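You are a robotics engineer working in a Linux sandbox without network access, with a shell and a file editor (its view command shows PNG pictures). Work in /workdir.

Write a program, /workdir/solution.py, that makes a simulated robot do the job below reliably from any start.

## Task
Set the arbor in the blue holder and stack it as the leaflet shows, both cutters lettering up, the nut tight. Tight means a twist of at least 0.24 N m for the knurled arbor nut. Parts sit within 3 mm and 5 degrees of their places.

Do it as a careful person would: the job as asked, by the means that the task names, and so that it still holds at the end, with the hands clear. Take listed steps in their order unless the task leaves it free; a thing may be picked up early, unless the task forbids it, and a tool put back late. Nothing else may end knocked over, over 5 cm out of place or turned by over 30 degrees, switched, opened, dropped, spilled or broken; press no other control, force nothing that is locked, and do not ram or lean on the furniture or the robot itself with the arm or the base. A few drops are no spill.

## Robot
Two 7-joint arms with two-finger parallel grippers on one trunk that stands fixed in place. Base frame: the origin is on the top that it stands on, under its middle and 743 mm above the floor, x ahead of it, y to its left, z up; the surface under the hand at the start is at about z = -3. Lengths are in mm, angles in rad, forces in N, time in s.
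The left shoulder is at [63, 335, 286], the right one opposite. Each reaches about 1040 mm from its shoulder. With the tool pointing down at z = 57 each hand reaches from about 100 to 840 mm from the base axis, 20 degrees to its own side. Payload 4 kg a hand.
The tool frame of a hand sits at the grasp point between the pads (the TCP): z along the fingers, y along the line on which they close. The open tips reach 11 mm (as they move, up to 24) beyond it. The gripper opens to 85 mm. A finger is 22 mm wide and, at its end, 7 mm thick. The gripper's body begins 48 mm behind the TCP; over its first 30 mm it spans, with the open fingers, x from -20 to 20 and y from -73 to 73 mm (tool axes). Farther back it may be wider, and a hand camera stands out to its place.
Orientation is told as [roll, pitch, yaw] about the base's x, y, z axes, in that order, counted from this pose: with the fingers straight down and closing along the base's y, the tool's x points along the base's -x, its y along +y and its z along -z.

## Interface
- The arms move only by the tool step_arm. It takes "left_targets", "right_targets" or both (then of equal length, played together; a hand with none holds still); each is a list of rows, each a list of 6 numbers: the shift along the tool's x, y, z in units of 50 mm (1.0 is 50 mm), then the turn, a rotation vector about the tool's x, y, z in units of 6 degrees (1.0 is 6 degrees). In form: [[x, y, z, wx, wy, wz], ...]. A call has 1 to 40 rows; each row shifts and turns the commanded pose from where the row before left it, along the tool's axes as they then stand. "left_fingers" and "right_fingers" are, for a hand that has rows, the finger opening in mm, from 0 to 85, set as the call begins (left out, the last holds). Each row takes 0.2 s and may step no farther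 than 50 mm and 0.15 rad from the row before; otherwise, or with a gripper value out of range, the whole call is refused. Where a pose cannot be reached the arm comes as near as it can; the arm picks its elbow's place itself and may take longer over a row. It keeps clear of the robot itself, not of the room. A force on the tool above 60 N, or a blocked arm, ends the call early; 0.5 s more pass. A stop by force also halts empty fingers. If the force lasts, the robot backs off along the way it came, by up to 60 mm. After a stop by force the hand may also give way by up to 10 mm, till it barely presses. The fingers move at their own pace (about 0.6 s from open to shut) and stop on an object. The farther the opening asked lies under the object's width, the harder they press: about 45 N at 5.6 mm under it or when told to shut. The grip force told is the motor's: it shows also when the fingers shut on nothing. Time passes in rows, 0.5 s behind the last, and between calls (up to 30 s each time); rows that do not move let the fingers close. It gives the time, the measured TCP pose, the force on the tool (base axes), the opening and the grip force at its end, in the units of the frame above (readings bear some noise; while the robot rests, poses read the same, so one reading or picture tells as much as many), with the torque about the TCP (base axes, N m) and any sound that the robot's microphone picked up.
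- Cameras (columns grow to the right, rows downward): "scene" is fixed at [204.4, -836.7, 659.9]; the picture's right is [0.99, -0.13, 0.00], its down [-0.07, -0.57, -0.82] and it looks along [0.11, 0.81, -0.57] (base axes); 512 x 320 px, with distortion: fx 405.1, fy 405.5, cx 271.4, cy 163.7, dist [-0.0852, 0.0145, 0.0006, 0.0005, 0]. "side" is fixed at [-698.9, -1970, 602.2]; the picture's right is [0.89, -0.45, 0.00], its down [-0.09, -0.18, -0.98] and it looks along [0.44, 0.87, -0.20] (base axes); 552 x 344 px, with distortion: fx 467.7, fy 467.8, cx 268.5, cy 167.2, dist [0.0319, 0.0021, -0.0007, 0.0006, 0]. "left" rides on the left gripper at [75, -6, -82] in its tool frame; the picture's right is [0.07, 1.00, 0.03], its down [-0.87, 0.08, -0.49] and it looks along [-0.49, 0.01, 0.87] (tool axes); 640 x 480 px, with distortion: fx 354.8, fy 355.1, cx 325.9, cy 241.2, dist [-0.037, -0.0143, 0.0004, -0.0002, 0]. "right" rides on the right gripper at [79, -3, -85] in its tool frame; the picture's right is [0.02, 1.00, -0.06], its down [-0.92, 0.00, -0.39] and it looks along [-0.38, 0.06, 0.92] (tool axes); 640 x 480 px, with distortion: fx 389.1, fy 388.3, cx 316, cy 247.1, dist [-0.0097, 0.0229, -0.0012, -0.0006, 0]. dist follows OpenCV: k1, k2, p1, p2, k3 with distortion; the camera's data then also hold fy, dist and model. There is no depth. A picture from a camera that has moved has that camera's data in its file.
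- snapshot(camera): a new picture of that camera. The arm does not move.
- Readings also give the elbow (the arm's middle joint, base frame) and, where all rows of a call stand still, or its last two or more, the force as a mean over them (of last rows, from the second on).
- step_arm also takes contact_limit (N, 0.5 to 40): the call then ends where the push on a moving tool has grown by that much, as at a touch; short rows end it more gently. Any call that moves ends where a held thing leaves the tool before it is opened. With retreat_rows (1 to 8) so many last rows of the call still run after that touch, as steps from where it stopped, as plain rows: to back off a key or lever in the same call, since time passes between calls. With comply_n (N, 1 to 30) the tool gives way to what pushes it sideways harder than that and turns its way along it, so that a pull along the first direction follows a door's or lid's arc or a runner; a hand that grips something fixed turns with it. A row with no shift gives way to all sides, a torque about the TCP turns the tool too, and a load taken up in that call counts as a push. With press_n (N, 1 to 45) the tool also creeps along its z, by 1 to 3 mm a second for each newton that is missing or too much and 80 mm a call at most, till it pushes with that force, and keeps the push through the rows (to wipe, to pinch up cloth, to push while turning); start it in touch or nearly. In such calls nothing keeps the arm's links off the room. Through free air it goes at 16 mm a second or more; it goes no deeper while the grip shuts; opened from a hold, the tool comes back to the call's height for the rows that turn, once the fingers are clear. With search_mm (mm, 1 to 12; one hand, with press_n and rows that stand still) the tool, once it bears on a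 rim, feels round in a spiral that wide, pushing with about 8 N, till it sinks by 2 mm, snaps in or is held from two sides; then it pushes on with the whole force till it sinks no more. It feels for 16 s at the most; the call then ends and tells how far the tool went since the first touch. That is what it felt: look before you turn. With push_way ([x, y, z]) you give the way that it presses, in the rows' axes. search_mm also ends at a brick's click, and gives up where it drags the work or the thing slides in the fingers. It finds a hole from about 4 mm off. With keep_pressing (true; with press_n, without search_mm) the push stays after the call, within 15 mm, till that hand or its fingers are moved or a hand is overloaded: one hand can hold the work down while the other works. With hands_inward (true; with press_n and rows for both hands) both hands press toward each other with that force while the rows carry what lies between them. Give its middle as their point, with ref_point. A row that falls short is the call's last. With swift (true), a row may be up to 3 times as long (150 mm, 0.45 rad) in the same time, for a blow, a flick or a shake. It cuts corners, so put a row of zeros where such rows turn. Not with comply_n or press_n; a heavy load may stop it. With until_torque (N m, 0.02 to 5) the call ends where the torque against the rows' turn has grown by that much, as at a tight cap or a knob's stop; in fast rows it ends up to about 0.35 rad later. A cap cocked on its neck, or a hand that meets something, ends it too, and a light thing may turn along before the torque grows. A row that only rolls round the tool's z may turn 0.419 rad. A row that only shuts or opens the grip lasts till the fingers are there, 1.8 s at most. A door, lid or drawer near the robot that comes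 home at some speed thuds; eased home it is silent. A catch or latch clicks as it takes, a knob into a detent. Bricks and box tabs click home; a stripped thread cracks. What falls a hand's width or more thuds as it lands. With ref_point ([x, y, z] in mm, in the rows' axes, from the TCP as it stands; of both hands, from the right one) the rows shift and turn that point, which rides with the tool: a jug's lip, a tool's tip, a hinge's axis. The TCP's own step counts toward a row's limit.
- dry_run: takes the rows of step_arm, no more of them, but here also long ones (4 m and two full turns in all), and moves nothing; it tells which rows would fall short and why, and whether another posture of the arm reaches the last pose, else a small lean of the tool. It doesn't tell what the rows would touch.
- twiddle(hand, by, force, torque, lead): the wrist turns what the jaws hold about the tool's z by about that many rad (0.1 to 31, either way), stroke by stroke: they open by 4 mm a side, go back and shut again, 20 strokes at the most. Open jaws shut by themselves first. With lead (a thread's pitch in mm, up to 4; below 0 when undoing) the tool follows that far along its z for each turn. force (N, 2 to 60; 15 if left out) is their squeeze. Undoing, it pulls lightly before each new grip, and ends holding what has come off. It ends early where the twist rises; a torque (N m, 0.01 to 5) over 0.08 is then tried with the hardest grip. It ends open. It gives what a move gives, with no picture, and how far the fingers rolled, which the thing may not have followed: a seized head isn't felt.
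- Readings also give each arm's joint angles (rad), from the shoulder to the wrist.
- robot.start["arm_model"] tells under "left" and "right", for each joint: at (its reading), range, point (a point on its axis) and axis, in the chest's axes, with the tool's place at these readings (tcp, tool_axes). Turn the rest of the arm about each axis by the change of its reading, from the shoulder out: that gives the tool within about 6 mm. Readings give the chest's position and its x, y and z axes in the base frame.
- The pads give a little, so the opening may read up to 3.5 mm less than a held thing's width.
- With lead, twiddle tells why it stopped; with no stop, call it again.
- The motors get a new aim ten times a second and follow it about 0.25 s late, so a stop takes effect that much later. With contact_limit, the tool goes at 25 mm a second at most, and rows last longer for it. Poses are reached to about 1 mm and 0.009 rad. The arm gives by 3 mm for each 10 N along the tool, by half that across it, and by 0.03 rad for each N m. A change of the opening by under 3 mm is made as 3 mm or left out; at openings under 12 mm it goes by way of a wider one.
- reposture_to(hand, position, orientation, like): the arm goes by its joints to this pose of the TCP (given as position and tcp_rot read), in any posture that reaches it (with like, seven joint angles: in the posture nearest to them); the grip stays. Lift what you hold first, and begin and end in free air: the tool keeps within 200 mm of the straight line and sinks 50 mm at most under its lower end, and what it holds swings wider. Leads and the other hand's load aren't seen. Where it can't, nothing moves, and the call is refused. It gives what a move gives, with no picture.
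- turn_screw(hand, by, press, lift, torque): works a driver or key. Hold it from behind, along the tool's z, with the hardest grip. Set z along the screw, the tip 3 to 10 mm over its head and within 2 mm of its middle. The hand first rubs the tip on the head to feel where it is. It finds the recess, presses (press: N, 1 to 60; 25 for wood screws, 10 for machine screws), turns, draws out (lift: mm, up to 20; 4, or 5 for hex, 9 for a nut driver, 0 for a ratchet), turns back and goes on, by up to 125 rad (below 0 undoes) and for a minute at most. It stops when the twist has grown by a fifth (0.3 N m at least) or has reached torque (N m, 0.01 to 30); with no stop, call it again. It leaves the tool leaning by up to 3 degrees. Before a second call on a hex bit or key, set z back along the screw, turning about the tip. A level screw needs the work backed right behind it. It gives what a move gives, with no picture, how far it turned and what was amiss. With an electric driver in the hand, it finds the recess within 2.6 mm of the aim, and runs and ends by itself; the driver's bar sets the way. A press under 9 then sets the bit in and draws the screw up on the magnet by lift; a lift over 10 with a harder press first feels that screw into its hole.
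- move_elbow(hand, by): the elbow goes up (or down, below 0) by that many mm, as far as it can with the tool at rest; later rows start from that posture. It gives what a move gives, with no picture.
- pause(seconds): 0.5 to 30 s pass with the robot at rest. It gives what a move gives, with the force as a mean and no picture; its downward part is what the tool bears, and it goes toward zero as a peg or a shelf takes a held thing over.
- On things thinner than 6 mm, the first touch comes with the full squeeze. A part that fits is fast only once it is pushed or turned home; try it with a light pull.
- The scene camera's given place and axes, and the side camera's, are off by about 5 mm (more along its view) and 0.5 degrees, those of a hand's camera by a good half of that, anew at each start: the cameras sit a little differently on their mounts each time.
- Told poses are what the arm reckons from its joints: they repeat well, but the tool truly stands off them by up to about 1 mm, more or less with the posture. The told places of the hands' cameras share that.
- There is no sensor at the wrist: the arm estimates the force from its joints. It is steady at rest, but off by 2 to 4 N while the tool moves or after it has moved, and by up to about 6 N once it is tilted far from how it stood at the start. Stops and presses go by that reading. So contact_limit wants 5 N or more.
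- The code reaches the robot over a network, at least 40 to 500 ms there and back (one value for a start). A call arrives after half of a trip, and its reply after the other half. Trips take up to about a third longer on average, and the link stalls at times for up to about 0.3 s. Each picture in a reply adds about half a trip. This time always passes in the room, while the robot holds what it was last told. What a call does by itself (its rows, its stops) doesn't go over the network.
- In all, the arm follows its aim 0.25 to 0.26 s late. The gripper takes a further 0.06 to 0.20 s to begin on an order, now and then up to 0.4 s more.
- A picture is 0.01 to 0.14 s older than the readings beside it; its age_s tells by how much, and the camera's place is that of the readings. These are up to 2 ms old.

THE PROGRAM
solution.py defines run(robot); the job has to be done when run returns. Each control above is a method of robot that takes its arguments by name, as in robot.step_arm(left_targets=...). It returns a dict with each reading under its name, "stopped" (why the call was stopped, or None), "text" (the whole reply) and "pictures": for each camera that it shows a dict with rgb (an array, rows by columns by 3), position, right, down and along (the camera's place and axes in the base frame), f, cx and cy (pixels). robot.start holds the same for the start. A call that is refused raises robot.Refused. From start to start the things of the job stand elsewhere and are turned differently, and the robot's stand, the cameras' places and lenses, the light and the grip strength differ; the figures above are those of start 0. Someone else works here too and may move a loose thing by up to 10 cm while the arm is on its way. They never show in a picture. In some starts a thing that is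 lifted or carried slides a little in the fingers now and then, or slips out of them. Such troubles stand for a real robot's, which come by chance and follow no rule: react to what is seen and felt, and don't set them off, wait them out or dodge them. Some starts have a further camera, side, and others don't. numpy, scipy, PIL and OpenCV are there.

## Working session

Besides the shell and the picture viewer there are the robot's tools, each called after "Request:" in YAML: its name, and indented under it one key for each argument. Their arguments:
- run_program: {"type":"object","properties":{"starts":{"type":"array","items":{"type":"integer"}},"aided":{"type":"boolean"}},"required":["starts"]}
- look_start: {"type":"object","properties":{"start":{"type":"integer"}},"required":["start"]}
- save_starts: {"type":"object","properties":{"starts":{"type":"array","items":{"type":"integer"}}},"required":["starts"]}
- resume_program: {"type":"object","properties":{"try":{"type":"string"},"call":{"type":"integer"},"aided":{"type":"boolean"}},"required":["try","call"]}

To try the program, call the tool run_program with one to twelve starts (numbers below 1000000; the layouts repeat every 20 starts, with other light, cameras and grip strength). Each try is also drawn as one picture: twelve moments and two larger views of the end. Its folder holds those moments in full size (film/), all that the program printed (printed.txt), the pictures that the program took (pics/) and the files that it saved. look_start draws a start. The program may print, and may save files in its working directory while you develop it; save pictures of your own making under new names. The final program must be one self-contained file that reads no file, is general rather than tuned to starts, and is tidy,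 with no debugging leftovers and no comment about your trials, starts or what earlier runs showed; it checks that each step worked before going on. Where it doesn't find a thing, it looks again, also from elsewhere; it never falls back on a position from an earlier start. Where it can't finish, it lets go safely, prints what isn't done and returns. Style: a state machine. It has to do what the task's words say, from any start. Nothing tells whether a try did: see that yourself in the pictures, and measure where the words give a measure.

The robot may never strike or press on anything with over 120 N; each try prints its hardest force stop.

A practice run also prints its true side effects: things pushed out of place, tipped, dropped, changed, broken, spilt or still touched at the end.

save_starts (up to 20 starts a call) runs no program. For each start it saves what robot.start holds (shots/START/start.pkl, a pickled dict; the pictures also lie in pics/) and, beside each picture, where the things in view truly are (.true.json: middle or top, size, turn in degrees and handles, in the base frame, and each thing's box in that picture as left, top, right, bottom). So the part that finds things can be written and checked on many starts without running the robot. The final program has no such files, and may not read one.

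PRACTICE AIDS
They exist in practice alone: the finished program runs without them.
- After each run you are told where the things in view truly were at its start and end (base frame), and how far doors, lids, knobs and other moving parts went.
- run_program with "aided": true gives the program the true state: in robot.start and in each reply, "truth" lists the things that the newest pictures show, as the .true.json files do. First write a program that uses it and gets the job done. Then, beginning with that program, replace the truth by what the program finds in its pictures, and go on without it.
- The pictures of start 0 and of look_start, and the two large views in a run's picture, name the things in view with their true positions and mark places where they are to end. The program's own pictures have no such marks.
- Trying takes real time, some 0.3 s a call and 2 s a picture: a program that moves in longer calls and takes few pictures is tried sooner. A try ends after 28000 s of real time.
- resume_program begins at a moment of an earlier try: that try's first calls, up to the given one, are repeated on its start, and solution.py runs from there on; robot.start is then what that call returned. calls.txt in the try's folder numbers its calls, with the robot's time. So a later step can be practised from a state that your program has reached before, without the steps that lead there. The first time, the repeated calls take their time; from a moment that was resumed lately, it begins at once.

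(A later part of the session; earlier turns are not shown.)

Request:
run_program:
  starts: [219,220,207,208,201,203]

```text
start 219: the program ran to its end; ended at 1012 s after 402 calls; force stops 0; side effects: none; picture: runs/040_start219/film.png
truly, at the start (base frame, mm): stub arbor middle [276.0, 265.0, 103.0], turned -111.0 degrees; short collar middle [298.0, -159.0, 4.0], turned 136.0 degrees; large slab cutter middle [407.0, -42.0, 11.0], turned 68.0 degrees; long collar middle [404.0, 345.0, 8.0], turned -62.0 degrees; small slab cutter middle [200.0, -53.0, 8.0], turned 94.0 degrees; running bush middle [371.0, -169.0, 5.0], turned -161.0 degrees; knurled arbor nut middle [257.0, 29.0, 7.0], turned -44.0 degrees; arbor block middle [395.0, 223.0, 43.0], turned -72.0 degrees; anti-seize paste tin middle [715.0, 409.0, 30.0], turned -157.0 degrees; leaflet middle [645.0, 111.0, 142.0], turned -93.0 degrees; micrometer case middle [584.0, -403.0, 14.0], turned -71.0 degrees
truly, at the end (base frame, mm): stub arbor middle [321.0, 66.0, 31.0], turned 87.0 degrees; short collar middle [321.0, 66.0, 42.0], turned 87.0 degrees; large slab cutter middle [321.0, 66.0, 61.0], turned 85.0 degrees; long collar middle [321.0, 66.0, 83.0], turned 85.0 degrees; small slab cutter middle [321.0, 66.0, 102.0], turned 86.0 degrees; running bush middle [322.0, 66.0, 119.0], turned -77.0 degrees; knurled arbor nut middle [321.0, 66.0, 135.0], turned 37.0 degrees
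grasp: the long collar is not where it was
grasp: the left hand has lost what it held
grasp: the left hand has lost what it held
The arbor is stacked and its nut is tight.

start 220: the program ran to its end; ended at 663 s after 214 calls; force stops 0; side effects: none; picture: runs/040_start220/film.png
truly, at the start (base frame, mm): stub arbor middle [183.0, 106.0, 102.0], turned 37.0 degrees; short collar middle [171.0, -71.0, 3.0], turned -20.0 degrees; large slab cutter middle [163.0, 230.0, 9.0], turned 174.0 degrees; long collar middle [341.0, -241.0, 6.0], turned -7.0 degrees; small slab cutter middle [362.0, -318.0, 7.0], turned 179.0 degrees; running bush middle [332.0, -167.0, 4.0], turned 147.0 degrees; knurled arbor nut middle [259.0, -238.0, 5.0], turned 56.0 degrees; leaflet middle [602.0, -96.0, 133.0], turned -80.0 degrees; arbor block middle [362.0, 131.0, 42.0], turned -139.0 degrees
truly, at the end (base frame, mm): stub arbor middle [307.0, -98.0, 30.0], turned 101.0 degrees; short collar middle [307.0, -99.0, 41.0], turned 99.0 degrees; large slab cutter middle [307.0, -99.0, 59.0], turned 100.0 degrees; long collar middle [307.0, -98.0, 81.0], turned 103.0 degrees; small slab cutter middle [307.0, -99.0, 101.0], turned 101.0 degrees; running bush middle [307.0, -99.0, 118.0], turned -113.0 degrees; knurled arbor nut middle [307.0, -98.0, 133.0], turned 146.0 degrees
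The arbor is stacked and its nut is tight.

start 207: the program ran to its end; ended at 792 s after 280 calls; force stops 0; side effects: none; picture: runs/040_start207/film.png
truly, at the start (base frame, mm): stub arbor middle [218.0, 12.0, 96.0], turned 55.0 degrees; short collar middle [417.0, -29.0, -3.0], turned 179.0 degrees; large slab cutter middle [457.0, -115.0, 3.0], turned 67.0 degrees; long collar middle [217.0, 145.0, 0.0], turned -100.0 degrees; small slab cutter middle [307.0, -109.0, 1.0], turned -153.0 degrees; running bush middle [331.0, -182.0, -2.0], turned 28.0 degrees; knurled arbor nut middle [178.0, -186.0, -1.0], turned -143.0 degrees; micrometer case middle [607.0, -435.0, 6.0], turned -136.0 degrees; arbor block middle [363.0, 148.0, 18.0], turned -89.0 degrees; leaflet middle [652.0, -20.0, 117.0], turned -96.0 degrees
truly, at the end (base frame, mm): stub arbor middle [331.0, 0.0, 24.0], turned 84.0 degrees; short collar middle [331.0, 0.0, 35.0], turned 87.0 degrees; large slab cutter middle [331.0, -1.0, 53.0], turned 84.0 degrees; long collar middle [331.0, -1.0, 75.0], turned 86.0 degrees; small slab cutter middle [331.0, 0.0, 95.0], turned 84.0 degrees; running bush middle [331.0, 0.0, 112.0], turned 113.0 degrees; knurled arbor nut middle [331.0, 0.0, 127.0], turned -20.0 degrees
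grasp: the nut is not where it was
The arbor is stacked and its nut is tight.

start 208: the program ran to its end; ended at 1834 s after 870 calls; force stops 0; side effects: none; picture: runs/040_start208/film.png
truly, at the start (base frame, mm): stub arbor middle [354.0, -2.0, 104.0], turned -67.0 degrees; short collar middle [254.0, 35.0, 5.0], turned -30.0 degrees; large slab cutter middle [84.0, -90.0, 12.0], turned 20.0 degrees; long collar middle [461.0, 290.0, 9.0], turned 51.0 degrees; small slab cutter middle [185.0, 114.0, 9.0], turned 32.0 degrees; running bush middle [255.0, -61.0, 6.0], turned -9.0 degrees; knurled arbor nut middle [322.0, 413.0, 8.0], turned 85.0 degrees; leaflet middle [509.0, -89.0, 134.0], turned -135.0 degrees; arbor block middle [451.0, 188.0, 26.0], turned -134.0 degrees
truly, at the end (base frame, mm): stub arbor middle [294.0, 74.0, 32.0], turned -134.0 degrees; short collar middle [294.0, 74.0, 43.0], turned -132.0 degrees; large slab cutter middle [294.0, 74.0, 62.0], turned -132.0 degrees; long collar middle [349.0, 96.0, 9.0], turned 153.0 degrees; small slab cutter middle [185.0, 114.0, 9.0], turned 32.0 degrees; running bush middle [255.0, -61.0, 6.0], turned -9.0 degrees; knurled arbor nut middle [322.0, 413.0, 8.0], turned 85.0 degrees
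grasp: the large cutter is not where it was
carry: the left hand has lost what it held
grasp: the fingers met something on the way down
grasp: the fingers met something on the way down
grasp: the fingers met something on the way down
grasp: the fingers met something on the way down
grasp: the fingers met something on the way down
grasp: the fingers met something on the way down
grasp: the fingers met something on the way down
grasp: the fingers met something on the way down
grasp: the fingers met something on the way down
grasp: the fingers met something on the way down
grasp: the fingers met something on the way down
Not done, still to be fitted: long collar, small cutter, running bush, nut

start 201: the program ran to its end; ended at 780 s after 275 calls; force stops 0; side effects: none; picture: runs/040_start201/film.png
truly, at the start (base frame, mm): stub arbor middle [382.0, 52.0, 102.0], turned 88.0 degrees; short collar middle [206.0, 367.0, 3.0], turned 107.0 degrees; large slab cutter middle [232.0, -283.0, 10.0], turned 48.0 degrees; long collar middle [204.0, 21.0, 7.0], turned 159.0 degrees; small slab cutter middle [4.0, -106.0, 7.0], turned 129.0 degrees; running bush middle [304.0, -41.0, 4.0], turned 45.0 degrees; knurled arbor nut middle [217.0, 152.0, 6.0], turned -172.0 degrees; leaflet middle [555.0, 64.0, 132.0], turned -89.0 degrees; micrometer case middle [542.0, -418.0, 13.0], turned -64.0 degrees; arbor block middle [360.0, 173.0, 24.0], turned -39.0 degrees; anti-seize paste tin middle [718.0, 421.0, 27.0], turned -158.0 degrees
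truly, at the end (base frame, mm): stub arbor middle [288.0, 41.0, 30.0], turned 81.0 degrees; short collar middle [288.0, 41.0, 41.0], turned 82.0 degrees; large slab cutter middle [288.0, 40.0, 60.0], turned 80.0 degrees; long collar middle [288.0, 41.0, 82.0], turned 83.0 degrees; small slab cutter middle [288.0, 41.0, 101.0], turned 81.0 degrees; running bush middle [288.0, 41.0, 118.0], turned 50.0 degrees; knurled arbor nut middle [288.0, 41.0, 133.0], turned -102.0 degrees
carry: the left hand has lost what it held
The arbor is stacked and its nut is tight.

start 203: the program ran to its end; ended at 630 s after 207 calls; force stops 0; side effects: none; picture: runs/040_start203/film.png
truly, at the start (base frame, mm): stub arbor middle [210.0, 243.0, 98.0], turned -169.0 degrees; short collar middle [327.0, -77.0, -1.0], turned -156.0 degrees; large slab cutter middle [266.0, -266.0, 6.0], turned -112.0 degrees; long collar middle [123.0, -172.0, 3.0], turned -152.0 degrees; small slab cutter middle [18.0, 148.0, 3.0], turned 136.0 degrees; running bush middle [364.0, -252.0, 0.0], turned 93.0 degrees; knurled arbor nut middle [192.0, -185.0, 2.0], turned 159.0 degrees; leaflet middle [513.0, -104.0, 128.0], turned -91.0 degrees; arbor block middle [306.0, 123.0, 20.0], turned -133.0 degrees
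truly, at the end (base frame, mm): stub arbor middle [227.0, -78.0, 26.0], turned -89.0 degrees; large slab cutter middle [227.0, -78.0, 56.0], turned -87.0 degrees; long collar middle [227.0, -78.0, 78.0], turned -86.0 degrees; small slab cutter middle [227.0, -78.0, 97.0], turned -88.0 degrees; running bush middle [227.0, -78.0, 114.0], turned 62.0 degrees; knurled arbor nut middle [227.0, -78.0, 130.0], turned 55.0 degrees
The arbor is stacked and its nut is tight.
```

View /workdir/runs/040_start208/film.png

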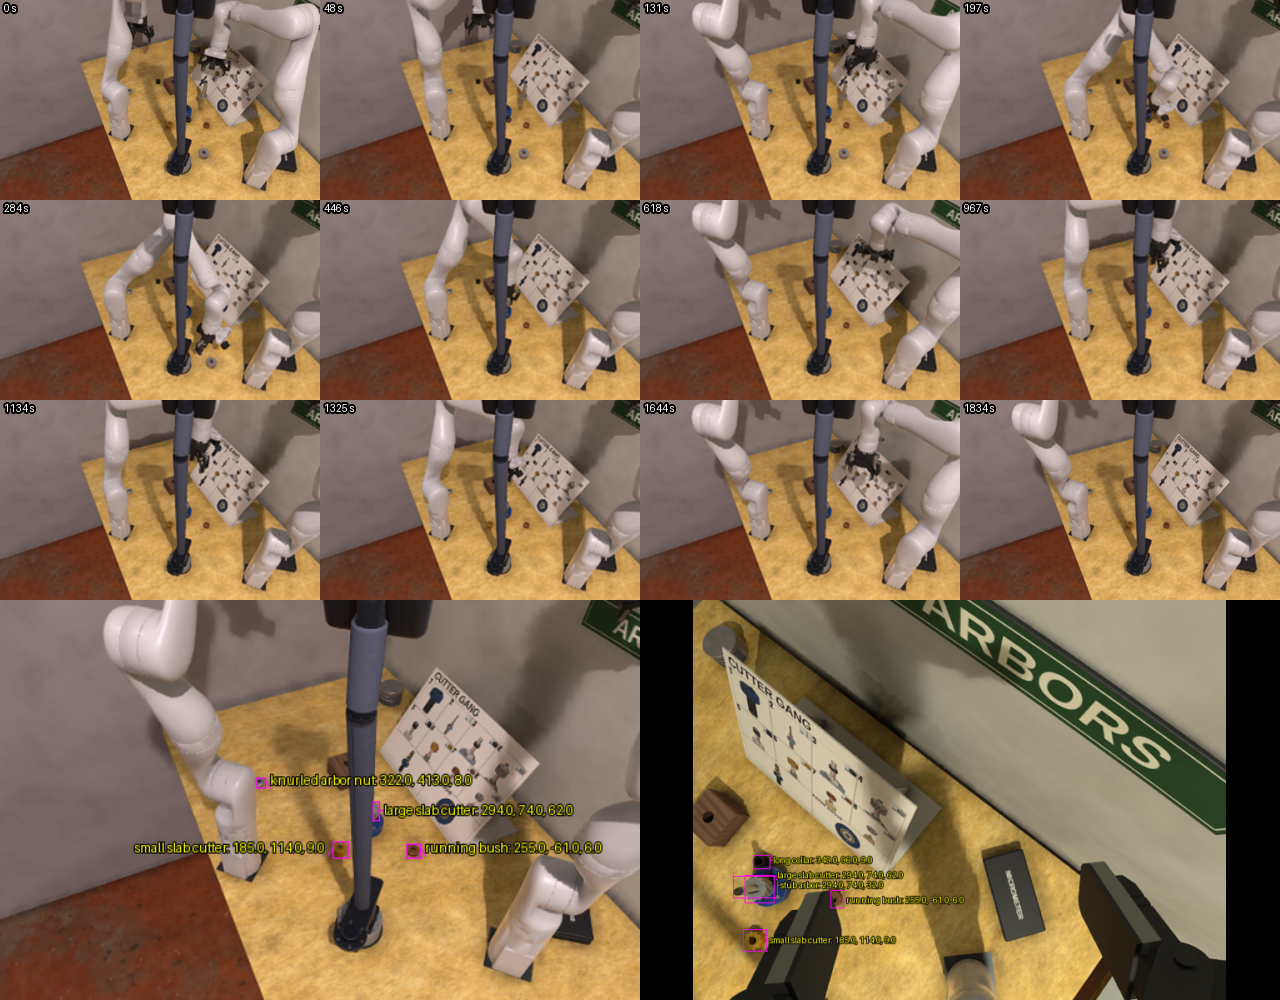

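```bash
cd /workdir && ls src && wc -l src/* && ls runs/040_start208 && ls runs/040_start208/pics | wc -l && cat build.sh
```

```text
00_head.py
10_shapes.py
20_view.py
30_fit.py
40_arm.py
50_room.py
60_grip.py
80_job.py
99_dev.py
   65 src/00_head.py
  191 src/10_shapes.py
  123 src/20_view.py
  327 src/30_fit.py
  175 src/40_arm.py
  138 src/50_room.py
  206 src/60_grip.py
  408 src/80_job.py
   37 src/99_dev.py
 1670 total
calls.txt
film
film.png
pics
printed.txt
solution.py
600
#!/bin/sh
# ./build.sh [dev [extra.py]]: joins src/ into solution.py; "dev" keeps dbg lines and adds the recorder
cd /workdir; cat src/[0-8]*.py | grep -v "dbg(" > dev/sol.py; cp dev/sol.py solution.py
[ "$1" = dev ] && cat src/[0-8]*.py $2 src/9*.py > solution.py
python3 -m py_compile solution.py dev/sol.py; wc -l solution.py
```

```bash
cd /workdir && cat src/00_head.py src/40_arm.py src/50_room.py
```

```text
"""Set a stub arbor in its holder, stack the cutter gang on it and tighten the nut.

Lengths are in mm, angles in rad, and places in the robot's base frame.
"""
import copy
import itertools
import math
from dataclasses import dataclass, replace
from functools import cached_property

import cv2
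import numpy as np
from scipy import ndimage
from scipy.optimize import least_squares, linear_sum_assignment
from scipy.spatial.distance import cdist
from scipy.spatial.transform import Rotation

UP = np.array([0.0, 0.0, 1.0])
TOOL_DOWN = np.diag([-1.0, 1.0, -1.0])


class Trouble(Exception):
    """A step did not come out as it should."""


def wrap(angle):
    return (angle + math.pi) % math.tau - math.pi


def polar(radius, angle, z=0.0):
    return np.stack(np.broadcast_arrays(radius * np.cos(angle), radius * np.sin(angle), z), -1)


def bearing(vector):
    return math.atan2(vector[1], vector[0])


def apart(a, b):
    """The distance between two places as seen from above."""
    return math.hypot(a[0] - b[0], a[1] - b[1])


def turned(heading, tilt=0.0):
    """Axes whose x points to this heading, raised by the tilt."""
    return Rotation.from_euler("yz", np.stack(np.broadcast_arrays(-tilt, heading), -1)).as_matrix()


def finger_reach(gap):
    """How far the fingertips stand beyond the TCP at this opening."""
    return float(np.interp(gap, [0, 28, 44, 60, 85], [24, 23.6, 21.9, 18.9, 10.7]))


def chain(start, end, radius, count):
    """Balls [x, y, z, radius] in a row."""
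    centres = np.linspace(start, end, count, axis=-2)
    return np.concatenate([centres, np.full(centres.shape[:-1] + (1,), radius)], -1)


def blur(image, sigma):
    return cv2.GaussianBlur(image, (0, 0), sigma)


TRUNK = np.vstack([chain([0, 0, 0], [0, 0, 60], 48, 3), chain([-110, 0, 112], [82, 0, 112], 29, 9),
                   chain([0, 0, 120], [-190, 0, 900], 26, 22)]
                  + [chain([60, y, 0], [60, y, 290], 54, 8) for y in (-330, 330)])


# ---------------------------------------------------------------- the arms
# A pose of a hand is [x, y, z, heading, tilt]: the heading is that of the camera's side,
# and a tilt above 0 leans the hand so that the camera comes over the fingers.

UPPER_ARM, FOREARM, HAND_LENGTH = 420.8, 314.4, 309.5


def tool_axes(pose):
    return turned(pose[..., 3], pose[..., 4]) * [1, -1, -1]


def between(start, end, step=40.0, turn=0.13):
    """Evenly spaced poses that lead from one pose to another."""
    way = end - start
    count = max(1, math.ceil(max(np.linalg.norm(way[:3]) / step, np.linalg.norm(way[3:]) / turn)))
    return start + way * np.linspace(0, 1, count + 1)[1:, None]


class Arm:
    """One arm with its gripper and camera."""

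    def __init__(self, robot, hand):
        self.robot, self.hand = robot, hand
        self.side = 1 if hand == "left" else -1
        self.shoulder = np.array([60, 330 * self.side, 286])
        self.rest = np.array([305, 330 * self.side, 675, 0, 0.6])
        self.ready = np.array([310, 50 * self.side, 330, -0.8 * self.side, 0])
        self.mount_error = np.zeros(6)
        self.pose = np.zeros(5)
        self.read(robot.start)

    @property
    def frame(self):
        return self.pose[:3], self.tool

    def read(self, reply):
        def reading(name):
            return np.array(reply[f"{self.hand}_{name}"], float)

        self.tool = Rotation.from_euler("xyz", reading("tcp_rot")).as_matrix() @ TOOL_DOWN
        heading = self.pose[3] + wrap(bearing(self.tool[:, 1]) + math.pi / 2 - self.pose[3])
        self.pose = np.r_[reading("position"), heading, math.atan2(self.tool[2, 0], -self.tool[2, 2])]
        self.gap, self.elbow = float(reading("finger_gap")), reading("elbow")
        return reply.get("stopped")

    def posture(self, poses):
        """The joint angles, the elbow and the wrist for these poses, with the elbow up."""
        axes = tool_axes(poses)
        wrist = poses[:, :3] - HAND_LENGTH * axes[:, :, 2]
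        x, y, z = (wrist - self.shoulder).T
        span = (x * x + y * y + z * z - UPPER_ARM ** 2 - FOREARM ** 2) / (2 * UPPER_ARM * FOREARM)
        swing, bend = np.arctan2(y, x), np.arccos(np.clip(span, -1, 1))
        lean = (np.arctan2(np.hypot(x, y), z)
                - np.arctan2(FOREARM * np.sin(bend), UPPER_ARM + FOREARM * np.cos(bend)))
        hand = turned(swing, -lean - bend).transpose(0, 2, 1) @ axes * [-1, -1, 1]
        roll, pitch = np.arctan2(hand[:, 1, 2], hand[:, 0, 2]), np.arccos(np.clip(hand[:, 2, 2], -1, 1))
        twist = wrap(np.arctan2(hand[:, 1, 0] - hand[:, 0, 1], hand[:, 0, 0] + hand[:, 1, 1]) - roll)
        joints = np.stack([-self.side * swing, lean, 0 * lean, bend, self.side * roll, pitch, self.side * twist], 1)
        elbow = self.shoulder + UPPER_ARM * polar(np.sin(lean), swing, np.cos(lean))
        return joints, elbow, wrist

    def sweep(self, start, end, bow):
        """Poses from one to another; with bow 0 in a straight line, with 1 the wrist circles the shoulder."""
        joints, _, wrists = self.posture(np.array([start, end]))
        swings, spans = -self.side * joints[:, 0], [apart(wrist, self.shoulder) for wrist in wrists]
        poses = between(start, end, step=40 - 12 * bow, turn=0.13 - 0.04 * bow)
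        share = np.linspace(0, 1, len(poses) + 1)[1:]
        arc = self.shoulder + polar(np.interp(share, [0, 1], spans), np.interp(share, [0, 1], swings))
        poses[:, :2] += bow * (arc - self.posture(poses)[2])[:, :2]
        return np.vstack([between(a, b, step=45, turn=0.14) for a, b in zip([start, *poses], poses)])

    def rows(self, poses):
        places = np.vstack([self.pose[:3], poses[:, :3]])
        axes = np.concatenate([self.tool[None], tool_axes(poses)])
        shifts = np.einsum("nij,ni->nj", axes[:-1], np.diff(places, axis=0))
        turns = Rotation.from_matrix(axes[:-1].transpose(0, 2, 1) @ axes[1:]).as_rotvec()
        return np.hstack([shifts / 50, turns / math.radians(6)]).tolist()

    def step(self, rows, gap=None, **options):
        if gap is not None:
            options[f"{self.hand}_fingers"] = float(np.clip(gap, 0, 85))
        stopped = self.read(self.robot.step_arm(**{f"{self.hand}_targets": rows}, **options))
        if stopped and "left the tool" in stopped:
            raise Trouble(f"the {self.hand} hand has lost what it held")
        return stopped

    def travel(self, poses, **options):
        """Pass through these poses; with a contact_limit, tells whether something was met on the way."""
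        for leg in np.array_split(poses, math.ceil(len(poses) / 38)):
            rows = self.rows(leg) + [[0.0] * 6] * 2
            self.pose[3] = leg[-1, 3]
            stopped = self.step(rows, **options)
            if stopped and "contact_limit" in options:
                return True
            if stopped or np.linalg.norm(self.pose[:3] - leg[-1, :3]) > 12:
                raise Trouble(f"the {self.hand} hand did not arrive: {stopped or 'out of reach'}")
        return False

    def move(self, pose, **options):
        self.travel(between(self.pose, pose), **options)

    def nearest(self, pose):
        """The same pose, with the heading that is the shortest turn away."""
        return np.r_[pose[:3], self.pose[3] + wrap(pose[3] - self.pose[3]), pose[4]]

    def settle(self, pose):
        """Take out what error is left after a move."""
        for _ in range(2):
            error = self.nearest(pose) - self.pose
            if np.linalg.norm(error[:3]) > 0.8 or np.linalg.norm(np.r_[error[3:], self.tool[2, 1]]) > 0.006:
                self.move(self.nearest(pose))

    def feel(self, pose, limit, step=2.5):
        """Go slowly toward a pose; tells whether something was met on the way."""
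        return self.travel(between(self.pose, self.nearest(pose), step), contact_limit=limit)

    def can_pass(self, poses):
        """Whether the robot itself finds a path in reach; it is shown the path's corners."""
        corners = np.abs(np.diff(np.vstack([self.pose, poses, poses[-1]]), 2, axis=0)) @ [1, 1, 1, 300, 300]
        corners[::5] += 20
        rows = self.rows(poses[np.sort(np.argsort(-corners)[:40])])
        try:
            text = self.robot.dry_run(**{f"{self.hand}_targets": rows})["text"]
        except self.robot.Refused:
            return False
        dbg('dry', text[:300])
        return "fall short" not in text

    def withdraw(self):
        """Raise the hand well over the bench, drawing it in where the arm would be too short,
        and stepping aside where the robot's own body is in the way."""
        for heading in self.pose[3] + np.array([2, 1, -1, -1]) * math.pi / 2:
            out = (self.posture(self.pose[None])[2][0] - self.shoulder)[:2]
            place = self.pose[:2] - out * max(0, 1 - 480 / np.linalg.norm(out))
            self.step(self.rows(between(self.pose, np.r_[place, max(420, self.pose[2]), self.pose[3:]])))
            if self.pose[2] > 290:
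                return
            self.step(self.rows(between(self.pose, self.pose + np.r_[polar(25, heading), 0, 0], 5)), contact_limit=8)
        raise Trouble(f"the {self.hand} hand does not come up")

    def raise_elbow(self):
        lack = self.posture(self.pose[None])[1][0, 2] - self.elbow[2]
        if lack > 15:
            self.read(self.robot.move_elbow(hand=self.hand, by=float(lack)))

    def reposture(self, pose):
        """Go to a pose by the joints, which brings the elbow up."""
        orientation = Rotation.from_matrix(tool_axes(pose) @ TOOL_DOWN).as_euler("xyz")
        reply = self.robot.reposture_to(hand=self.hand, position=pose[:3].tolist(), orientation=orientation.tolist(),
                                        like=self.posture(pose[None])[0][0].tolist())
        self.pose[3] = pose[3]
        if self.read(reply):
            raise Trouble(f"the {self.hand} arm was stopped: {reply['stopped']}")

    def fingers(self, gap):
        self.step([[0.0] * 6] * 3, gap)

    def look(self):
        picture = self.robot.snapshot(camera=self.hand)["pictures"][self.hand]
        return View(picture, self.hand, self.pose[:3], self.tool, self.gap, self.mount_error)

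    def lookout(self, x, y, height, degrees, tilt):
        """The pose with the wrist at this place; y and the heading count toward the arm's own side."""
        pose = np.array([x, y * self.side, height, math.radians(degrees) * self.side, tilt])
        pose[:2] += HAND_LENGTH * tool_axes(pose)[:2, 2]
        return pose


LOOKOUTS = [  # wrist x, wrist y, height of the TCP, heading in degrees, tilt
    (240, 100, 430, 100, 0.0), (280, 210, 400, 105, 0.4), (290, 220, 400, 70, 0.4), (240, 100, 370, 10, 0.55),
    (280, 60, 310, 0, 0.0), (270, 240, 400, -40, 0.0), (300, 300, 420, -90, 0.1), (350, 170, 350, -100, 0.55),
    (380, 250, 400, -150, 0.0), (300, 170, 370, -170, 0.5),
]


# ---------------------------------------------------------------- keeping clear of things

def hull_of(mask):
    corners = cv2.convexHull(cv2.findNonZero(np.uint8(mask)))
    return cv2.fillConvexPoly(np.zeros(mask.shape, np.uint8), corners, 1) > 0


class Clutter:
    """The space that the walls and the things which are no part of the job may fill."""
    CELL = 6.0

    def __init__(self, views, bench, things):
        plan = Plan(views, bench, BENCH_CORNER, BENCH_SIZE, self.CELL / 3)
        hulls = [hull for thing in things for hull in thing.hulls(9)]
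        hulls += [ball[:3] + circle(ball[3] + 15, 0) for ball in TRUNK if ball[2] < 300]
        bare, judged = plan.bare_bench(), []
        for view, mask in zip(views, bare):
            open_sight = cv2.erode(view.clear, np.ones((15, 15)), borderValue=0)
            for hull in hulls:
                view.blot(open_sight, hull)
            judged.append(plan.flat(view, open_sight) | mask)

        def votes(height):
            return plan.summed(bare, height)[::3, ::3], plan.summed(judged, height)[::3, ::3]

        def vacant(height):
            free, total = votes(height)
            return free >= np.minimum(1.1 + 0.1 * total, 0.1 + 0.3 * total)

        free, total = votes(0)
        top = hull_of(ndimage.binary_opening(free >= 2, iterations=2))
        footprint = ndimage.binary_opening(top & ~vacant(0) & (total >= 2), np.ones((3, 3)))
        levels = np.arange(0, 330, self.CELL)
        solid = np.logical_and.accumulate([footprint & ~vacant(level) for level in levels])
        solid &= levels[:, None, None] < self.tallest(footprint)
        top[0] |= np.abs(BENCH_CORNER[1] + self.CELL * np.arange(top.shape[1])) < 380  # behind the robot
        self.walls = ndimage.distance_transform_edt(hull_of(top)) * self.CELL
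        solid[0, 0, 0] = True
        depth = ndimage.distance_transform_edt(~vacant(12)) * self.CELL
        self.hiding = hull_of(top) & (self.CELL < depth) & (depth < 45)
        self.things = ndimage.distance_transform_edt(~solid) * self.CELL
        self.origin = np.r_[BENCH_CORNER, bench]

    def tallest(self, footprint):
        """A bound on heights: loose things are low, and the leaflet leans away from the robot."""
        cells = np.indices(footprint.shape).astype(float)
        outward = cells * self.CELL + np.reshape(BENCH_CORNER, (2, 1, 1))
        outward /= np.linalg.norm(outward, axis=0) + 1
        nearer = [ndimage.map_coordinates(footprint, cells - k * outward, order=0) for k in range(1, 30)]
        return np.clip(np.logical_and.accumulate(nearer).sum(0) * self.CELL * 2.2, 100, 310)

    def hiding_places(self, near):
        """Places where something unknown is, or the edge of it, the nearest first."""
        cells = np.argwhere(np.kron(self.hiding, np.ones((2, 2))))
        places = self.origin + np.pad(cells, ((0, 0), (0, 1))) * self.CELL / 2
        return places[np.argsort(np.linalg.norm(places - near, axis=1))]

    def distance(self, points):
        row, column, level = np.moveaxis((points - self.origin) / self.CELL, -1, 0)
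        things = ndimage.map_coordinates(self.things, [level, row, column], order=1, mode="nearest")
        things += np.maximum(level - len(self.things), 0) * self.CELL
        walls = ndimage.map_coordinates(self.walls, [row, column], order=1, mode="nearest")
        return np.minimum(things, walls)


def hand_balls(gap):
    """Balls that fill the gripper, its camera and the wrist, in the tool's frame."""
    half, tip = gap / 2, finger_reach(gap)
    balls = [chain([0, -28, -69], [0, 28, -69], 21, 3), chain([0, 0, -120], [0, 0, -HAND_LENGTH], 44, 6),
             chain([82, -22, -100], [82, 22, -100], 24, 3)]
    for side in (-1, 1):
        balls += [chain([x, side * (half + 4), tip - 4], [x, side * (half + 9), tip - 34], 4.5, 4) for x in (-7, 7)]
        balls.append(chain([0, side * (half + 10), tip - 50], [0, side * (47 + gap / 8), -62], 16, 3))
    return np.vstack(balls)


def placed(balls, poses):
    centres = poses[:, None, :3] + balls[:, :3] @ tool_axes(poses).transpose(0, 2, 1)
    return np.concatenate([centres, np.broadcast_to(balls[:, 3:], centres.shape[:2] + (1,))], -1)


def arm_balls(arm, poses, gap):
    _, elbow, wrist = arm.posture(poses)
    return np.concatenate([placed(hand_balls(gap), poses), chain(elbow, wrist, 52, 6)], 1)


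def in_reach(joints):
    """Whether postures lie within the joints' ranges and away from a straight wrist."""
    swing, lean, _, bend, roll, pitch, twist = joints.T
    return ((abs(swing) < 2.3) & (lean > -0.45) & (0.3 < bend) & (bend < 2.47) & (abs(roll) < 2.3) & (abs(twist) < 2.8)
            & (np.interp(abs(roll), [0, 1.2], [0.12, 0.5]) < pitch) & (pitch < 1.95))


class Room:
    """The bench, all that stands on it, and the ways between."""

    def __init__(self, arms):
        self.arms = arms
        self.bench, self.clutter, self.things = None, None, {}

    def column(self, thing):
        """The thing's shape, and those that share its axis."""
        return [thing.shape] + [shape for shape, other in self.things.items() if apart(other.foot, thing.foot) < 10]

    def clearance(self, arm, balls, skip=()):
        """For each set of balls, its least distance from all but the skipped shapes."""
        centres, radii = balls[..., :3], balls[..., 3]
        other = self.arms[self.arms[0] is arm]
        robot = np.vstack([TRUNK, arm_balls(other, other.rest[None], 85)[0, :12],
                           chain(other.shoulder, other.posture(other.rest[None])[1][0], 52, 8)])
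        gaps = [(cdist(centres.reshape(-1, 3), robot[:, :3]) - robot[:, 3] - 8).min(1).reshape(radii.shape)]
        if self.clutter:
            gaps.append(self.clutter.distance(centres))
        gaps += [thing.distance(centres) for shape, thing in self.things.items() if shape not in skip]
        return ((np.min(gaps, 0) - radii) * np.interp(radii, [5, 16, 44], [2.5, 1, 0.6])).min(1)

    def route(self, arm, start, end, gap, load=None):
        """Poses that lead up, across and down from one pose to another, or None."""
        joints = arm.posture(np.array([start, end]))[0]
        turn = -arm.side * np.diff(joints[:, 0] + joints[:, 4] + joints[:, 6])[0]
        end = np.r_[end[:3], start[3] + turn + wrap(end[3] - start[3] - turn), end[4]]
        best, most = None, -math.inf
        caps = (0.3, math.inf) if max(start[4], end[4]) > 0.4 else (math.inf,)
        for rise, bow, cap in itertools.product((0, 40, 80, 130, 190, -60, -150), (0, 0.5, 1), caps):
            level = max(start[2], end[2]) + rise
            first, last = (np.r_[pose[:2], max(level, pose[2]), pose[3], min(pose[4], cap)] for pose in (start, end))
            across = arm.sweep(first, last, bow)
            path = np.vstack([between(start, first), across, between(last, end)])
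            if in_reach(arm.posture(path[1:])[0]).all():
                balls = arm_balls(arm, across, gap)
                if load:
                    balls = np.concatenate([balls, placed(load.balls(), across)], 1)
                room = min(self.clearance(arm, balls, [load and load.shape]).min(), 20) - abs(rise) / 50 - bow
                if room > most:
                    best, most = path, room
        return best
```

```bash
cd /workdir && cat src/60_grip.py
```

```text
# ---------------------------------------------------------------- choosing a grip
# The slant of a grip is the tilt that the hand has when what it holds stands upright.

QUARTER = math.pi / 2
HALF_PAD = 11
SHANK_GRIP, SPINDLE_GRIP = 83, 170  # a toppled arbor is carried by its centre of gravity, and raised by its spindle
STEEP_SLANTS = (0.0, 0.3, -0.3, 0.62)  # these suit the stacking
RIGHTING_SLANTS = (-0.4, 0.0, 0.45, 0.95, 1.17, QUARTER)  # these take a ring that lies, leans or is upside down
TILT_RANGE = (-0.7, 1.27)  # beyond it the camera or the wrist would meet the bench


def grip_width(thing):
    return (16 if thing.shape is ARBOR else 2 * thing.shape.radius) * thing.scale


def grip_pose(thing, heading, slant, bench):
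    """The pose in which the pads lie on both sides of a thing, clear of its foot and of the bench."""
    lowest = 160 if thing.shape is ARBOR else max(2.5, thing.height - 17)
    beyond = math.copysign(HALF_PAD * (math.cos(slant) - math.cos(2 * slant)), slant)
    lean = math.atan2(thing.axes[:, 2] @ polar(1, heading), thing.axes[2, 2])
    tips = thing.foot + turned(heading, -lean) @ [beyond, 0, lowest + HALF_PAD * abs(math.sin(slant))]
    tips[2] = max(tips[2], bench + 2.5 + HALF_PAD * abs(math.sin(slant - lean)))
    return tips_at(tips, heading, slant - lean, grip_width(thing))


def tips_at(place, heading, tilt, gap, beyond=0.0):
    """The pose with the fingertips at a place, or so far beyond it."""
    pose = np.r_[place, heading, tilt]
    pose[:3] += tool_axes(pose)[:, 2] * (beyond - finger_reach(gap))
    return pose


def hold(pick, thing):
    """A pose of the hand, and the thing in the tool's frame."""
    return pick, thing.within(pick[:3], tool_axes(pick))


def side_holds(thing, bench):
    """The holds across a thing's axis."""
    headings = (thing.yaw + np.radians(np.arange(0, 360, 12)) if thing.standing
                else bearing(thing.axes[:, 2]) + np.array([0, math.pi]))
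    if thing.shape is ARBOR:  # the pads must not come on the key's edge
        headings = headings[np.abs(np.sin(headings - thing.yaw)) < 0.45]
    slants = STEEP_SLANTS if thing.upright else RIGHTING_SLANTS
    for stance, heading, slant in itertools.product((thing, thing.flipped()), headings, slants):
        pick = grip_pose(stance, heading, slant, bench)
        if TILT_RANGE[0] < pick[4] < TILT_RANGE[1]:
            yield hold(pick, thing if thing.shape.faces_differ else stance)


def face_holds(ring):
    """The holds on both faces, which free a ring that has rolled against something."""
    if abs(ring.axes[2, 2]) < 0.25:
        for side, tilt, short in itertools.product((-1, 1), (-0.6, -0.3, 0, 0.3, 0.6, 0.9), (0, 12)):
            heading = bearing(ring.axes[:, 2]) + side * QUARTER
            yield hold(tips_at(ring.middle - polar(short, heading), heading, tilt, ring.height, 3), ring)


def lying_hold(arbor, along, width, bench):
    """The hold on a toppled arbor so far from its foot, with the camera on the foot's side."""
    place = arbor.along(along)
    return hold(tips_at(place, bearing(-arbor.axes[:, 2]), 0, width, min(16, place[2] - bench - 2)), arbor)


def swivels(arbor, hinge, count):
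    """The arbor, turned step by step about a point until it is upright."""
    angles = np.linspace(0, math.acos(min(arbor.axes[2, 2], 1)), count + 1)[1:]
    turns = Rotation.from_rotvec(polar(angles, bearing(arbor.axes[:, 2]) - QUARTER)).as_matrix()
    return [arbor.shifted(-hinge).moved(hinge, turn) for turn in turns]


def upending(arbor, pose):
    """The hand's way as it raises the arbor about its foot."""
    pinches = [step.along(SPINDLE_GRIP) for step in swivels(arbor, arbor.foot, 30)]
    return pose + np.pad(pinches - arbor.along(SPINDLE_GRIP), ((0, 0), (0, 2)))


def resting_tilt(load):
    """The hand's tilt that sets a load down as nearly upright as can be, and the quarter turns it then lacks."""
    if abs(load.axes[1, 2]) > 0.7:
        return 0.0, 1.3
    slant = math.atan2(load.axes[0, 2], -load.axes[2, 2])
    tilts = ((wrap(slant + turns * QUARTER), abs(turns)) for turns in (0, 1, -1, 2))
    return next((tilt, turns) for tilt, turns in tilts if TILT_RANGE[0] < tilt < TILT_RANGE[1])


def delivery_pose(load, goal):
    """The pose that brings a load, given in the tool's frame, to the goal."""
    axes = goal.axes @ load.axes.T
    pose = np.r_[goal.foot, bearing(axes[:, 1]) + QUARTER, math.atan2(axes[2, 0], -axes[2, 2])]
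    pose[:3] -= tool_axes(pose) @ load.foot
    return pose


def raised(poses, by):
    return poses + np.multiply.outer(by, [0, 0, 1, 0, 0])


def standoff(poses, arbor, gap):
    """How far above each pose the hand has to stop to keep its body off the arbor."""
    rises = np.arange(60, -1, -1.5)
    body = hand_balls(gap)[:12]
    clear = [(arbor.distance(placed(body, raised(poses, rise))[..., :3]) - body[:, 3]).min(1) > 3 for rise in rises]
    return rises[np.maximum(np.logical_and.accumulate(clear).sum(0) - 1, 0)]


def effort(room, arm, poses, gap, rises, skip):
    """For each pose, how awkward it is to come straight down to it; infinite if out of reach."""
    room_left, strain = np.full(len(poses), 25.0), np.zeros(len(poses))
    for rise in rises:
        above = raised(poses, rise)
        joints = arm.posture(above)[0]
        room_left = np.minimum(room_left, room.clearance(arm, arm_balls(arm, above, gap), skip))
        _, _, _, bend, roll, _, twist = np.abs(joints.T)
        at_elbow = np.interp(bend, [0.3, 0.7, 1.1, 2.2, 2.5], [20, 4, 0, 0, 6])
        at_wrist = 2 * roll + 10 * np.maximum(twist - 2.2, 0)
        strain = np.maximum(strain, np.where(in_reach(joints), at_elbow + at_wrist, np.inf))
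    return strain + (25 - room_left) ** 2 / 15


@dataclass
class Grip:
    """One way to take a thing; without a goal it is only set down, to be taken anew."""
    cost: float
    arm: Arm
    pick: np.ndarray
    width: float
    opening: float
    load: Thing
    goal: Thing = None
    swivelling: bool = False

    def like(self, other):
        return apart(self.pick, other.pick) < 25 and abs(math.sin(self.pick[3] - other.pick[3])) < 0.4


def takings(room, arm, thing, holds, width):
    """These holds as grips, each at the cost of getting the fingers there."""
    holds = list(holds)
    if not holds:
        return []
    picks, loads = zip(*holds)
    spares = (26, 12)
    costs = np.array([effort(room, arm, np.array(picks), width + spare, (0, 25, 60, 110, 160), room.column(thing))
                      + (spares[0] - spare) / 3.5 for spare in spares])
    leanings = [sum(max(10 * tilt, -17 * tilt) for tilt in (pick[4], resting_tilt(load)[0])) for pick, load in holds]
    return [Grip(cost.min() + leaning, arm, pick, width, width + spares[cost.argmin()], load)
            for cost, leaning, pick, load in zip(costs.T, leanings, picks, loads)]


def puttings(room, arm, taken, goal):
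    """For each grip, the cost of lowering its load to the goal."""
    puts, width = np.array([delivery_pose(grip.load, goal) for grip in taken]), taken[0].width
    short = np.zeros(len(puts)) if goal.shape is ARBOR else standoff(puts, room.things[ARBOR], width)
    costs = 0.1 * short + effort(room, arm, raised(puts, short), width + 16, (0, 60, 130), room.column(goal))
    if goal.shape is NUT:  # it is turned about the tool's axis
        costs[np.abs(puts[:, 4]) > 0.1] = math.inf
    return costs


def toppled_grips(room, arm, arbor):
    """The ways to raise a toppled arbor where it lies, or else to carry it to a better place."""
    for grip in takings(room, arm, arbor, [lying_hold(arbor, SHANK_GRIP, 24, room.bench)], 24):
        yield replace(grip, cost=grip.cost + 40)
    for grip in takings(room, arm, arbor, [lying_hold(arbor, SPINDLE_GRIP, 17, room.bench)], 17):
        raising = effort(room, arm, upending(arbor, grip.pick), grip.width, (0,), [ARBOR]).max()
        yield replace(grip, cost=grip.cost + raising, swivelling=True)


def grips(room, thing, goals, detour):
    """The ways to bring a thing to one of the goals; setting it down in between costs the detour."""
    if thing.shape is ARBOR and not thing.upright:
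        return [grip for arm in room.arms for grip in toppled_grips(room, arm, thing) if grip.cost < math.inf]
    straight, roundabout, easiest = [], [], math.inf
    for arm in room.arms:
        taken = (takings(room, arm, thing, side_holds(thing, room.bench), grip_width(thing))
                 + takings(room, arm, thing, face_holds(thing), thing.height))
        roundabout += taken
        for goal in goals if thing.upright else []:
            costs = puttings(room, arm, taken, goal)
            easiest = min(easiest, costs.min())
            straight += [replace(grip, cost=grip.cost + cost, goal=goal) for grip, cost in zip(taken, costs)]
    for grip in roundabout:
        grip.cost += easiest + detour if thing.upright else 40 * resting_tilt(grip.load)[1]
    return [grip for grip in straight + roundabout if grip.cost < math.inf]


def parking(room, arm, load, wish):
    """The load as it would rest on a free spot of the bench near the wished place, easy to take anew."""
    def outlook(goal):
        return 0 if goal.upright else min((grip.cost for grip in grips(room, goal, [], 0)), default=math.inf)

    spots = np.array([[x, y, room.bench] for x in range(210, 571, 30) for y in range(-300, 301, 30)])
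    space = room.clearance(arm, chain(spots + 16 * UP, spots + 60 * UP, 16, 2), [load.shape])
    merits = np.minimum(space, 70) / 2 - np.linalg.norm(spots - wish, axis=1) / 30
    best = np.argsort(-merits)[:8]
    stances = [load.moved(np.zeros(3), tool_axes(np.array([0, 0, 0, heading, resting_tilt(load)[0]])))
               for heading in np.radians(np.arange(0, 360, 20))]
    goals = [stance.resting(spot) for spot in spots[best] for stance in stances]
    puts = np.array([delivery_pose(load, goal) for goal in goals])
    costs = effort(room, arm, puts, 2 * load.radius + 16, (0, 60, 130, 200), [load.shape])
    costs -= 2 * np.minimum(room.clearance(arm, placed(load.balls(), puts), [load.shape]), 30)
    costs -= np.repeat(merits[best], len(stances))
    return goals[min(np.argsort(costs)[:30], key=lambda k: costs[k] + outlook(goals[k]))]
```

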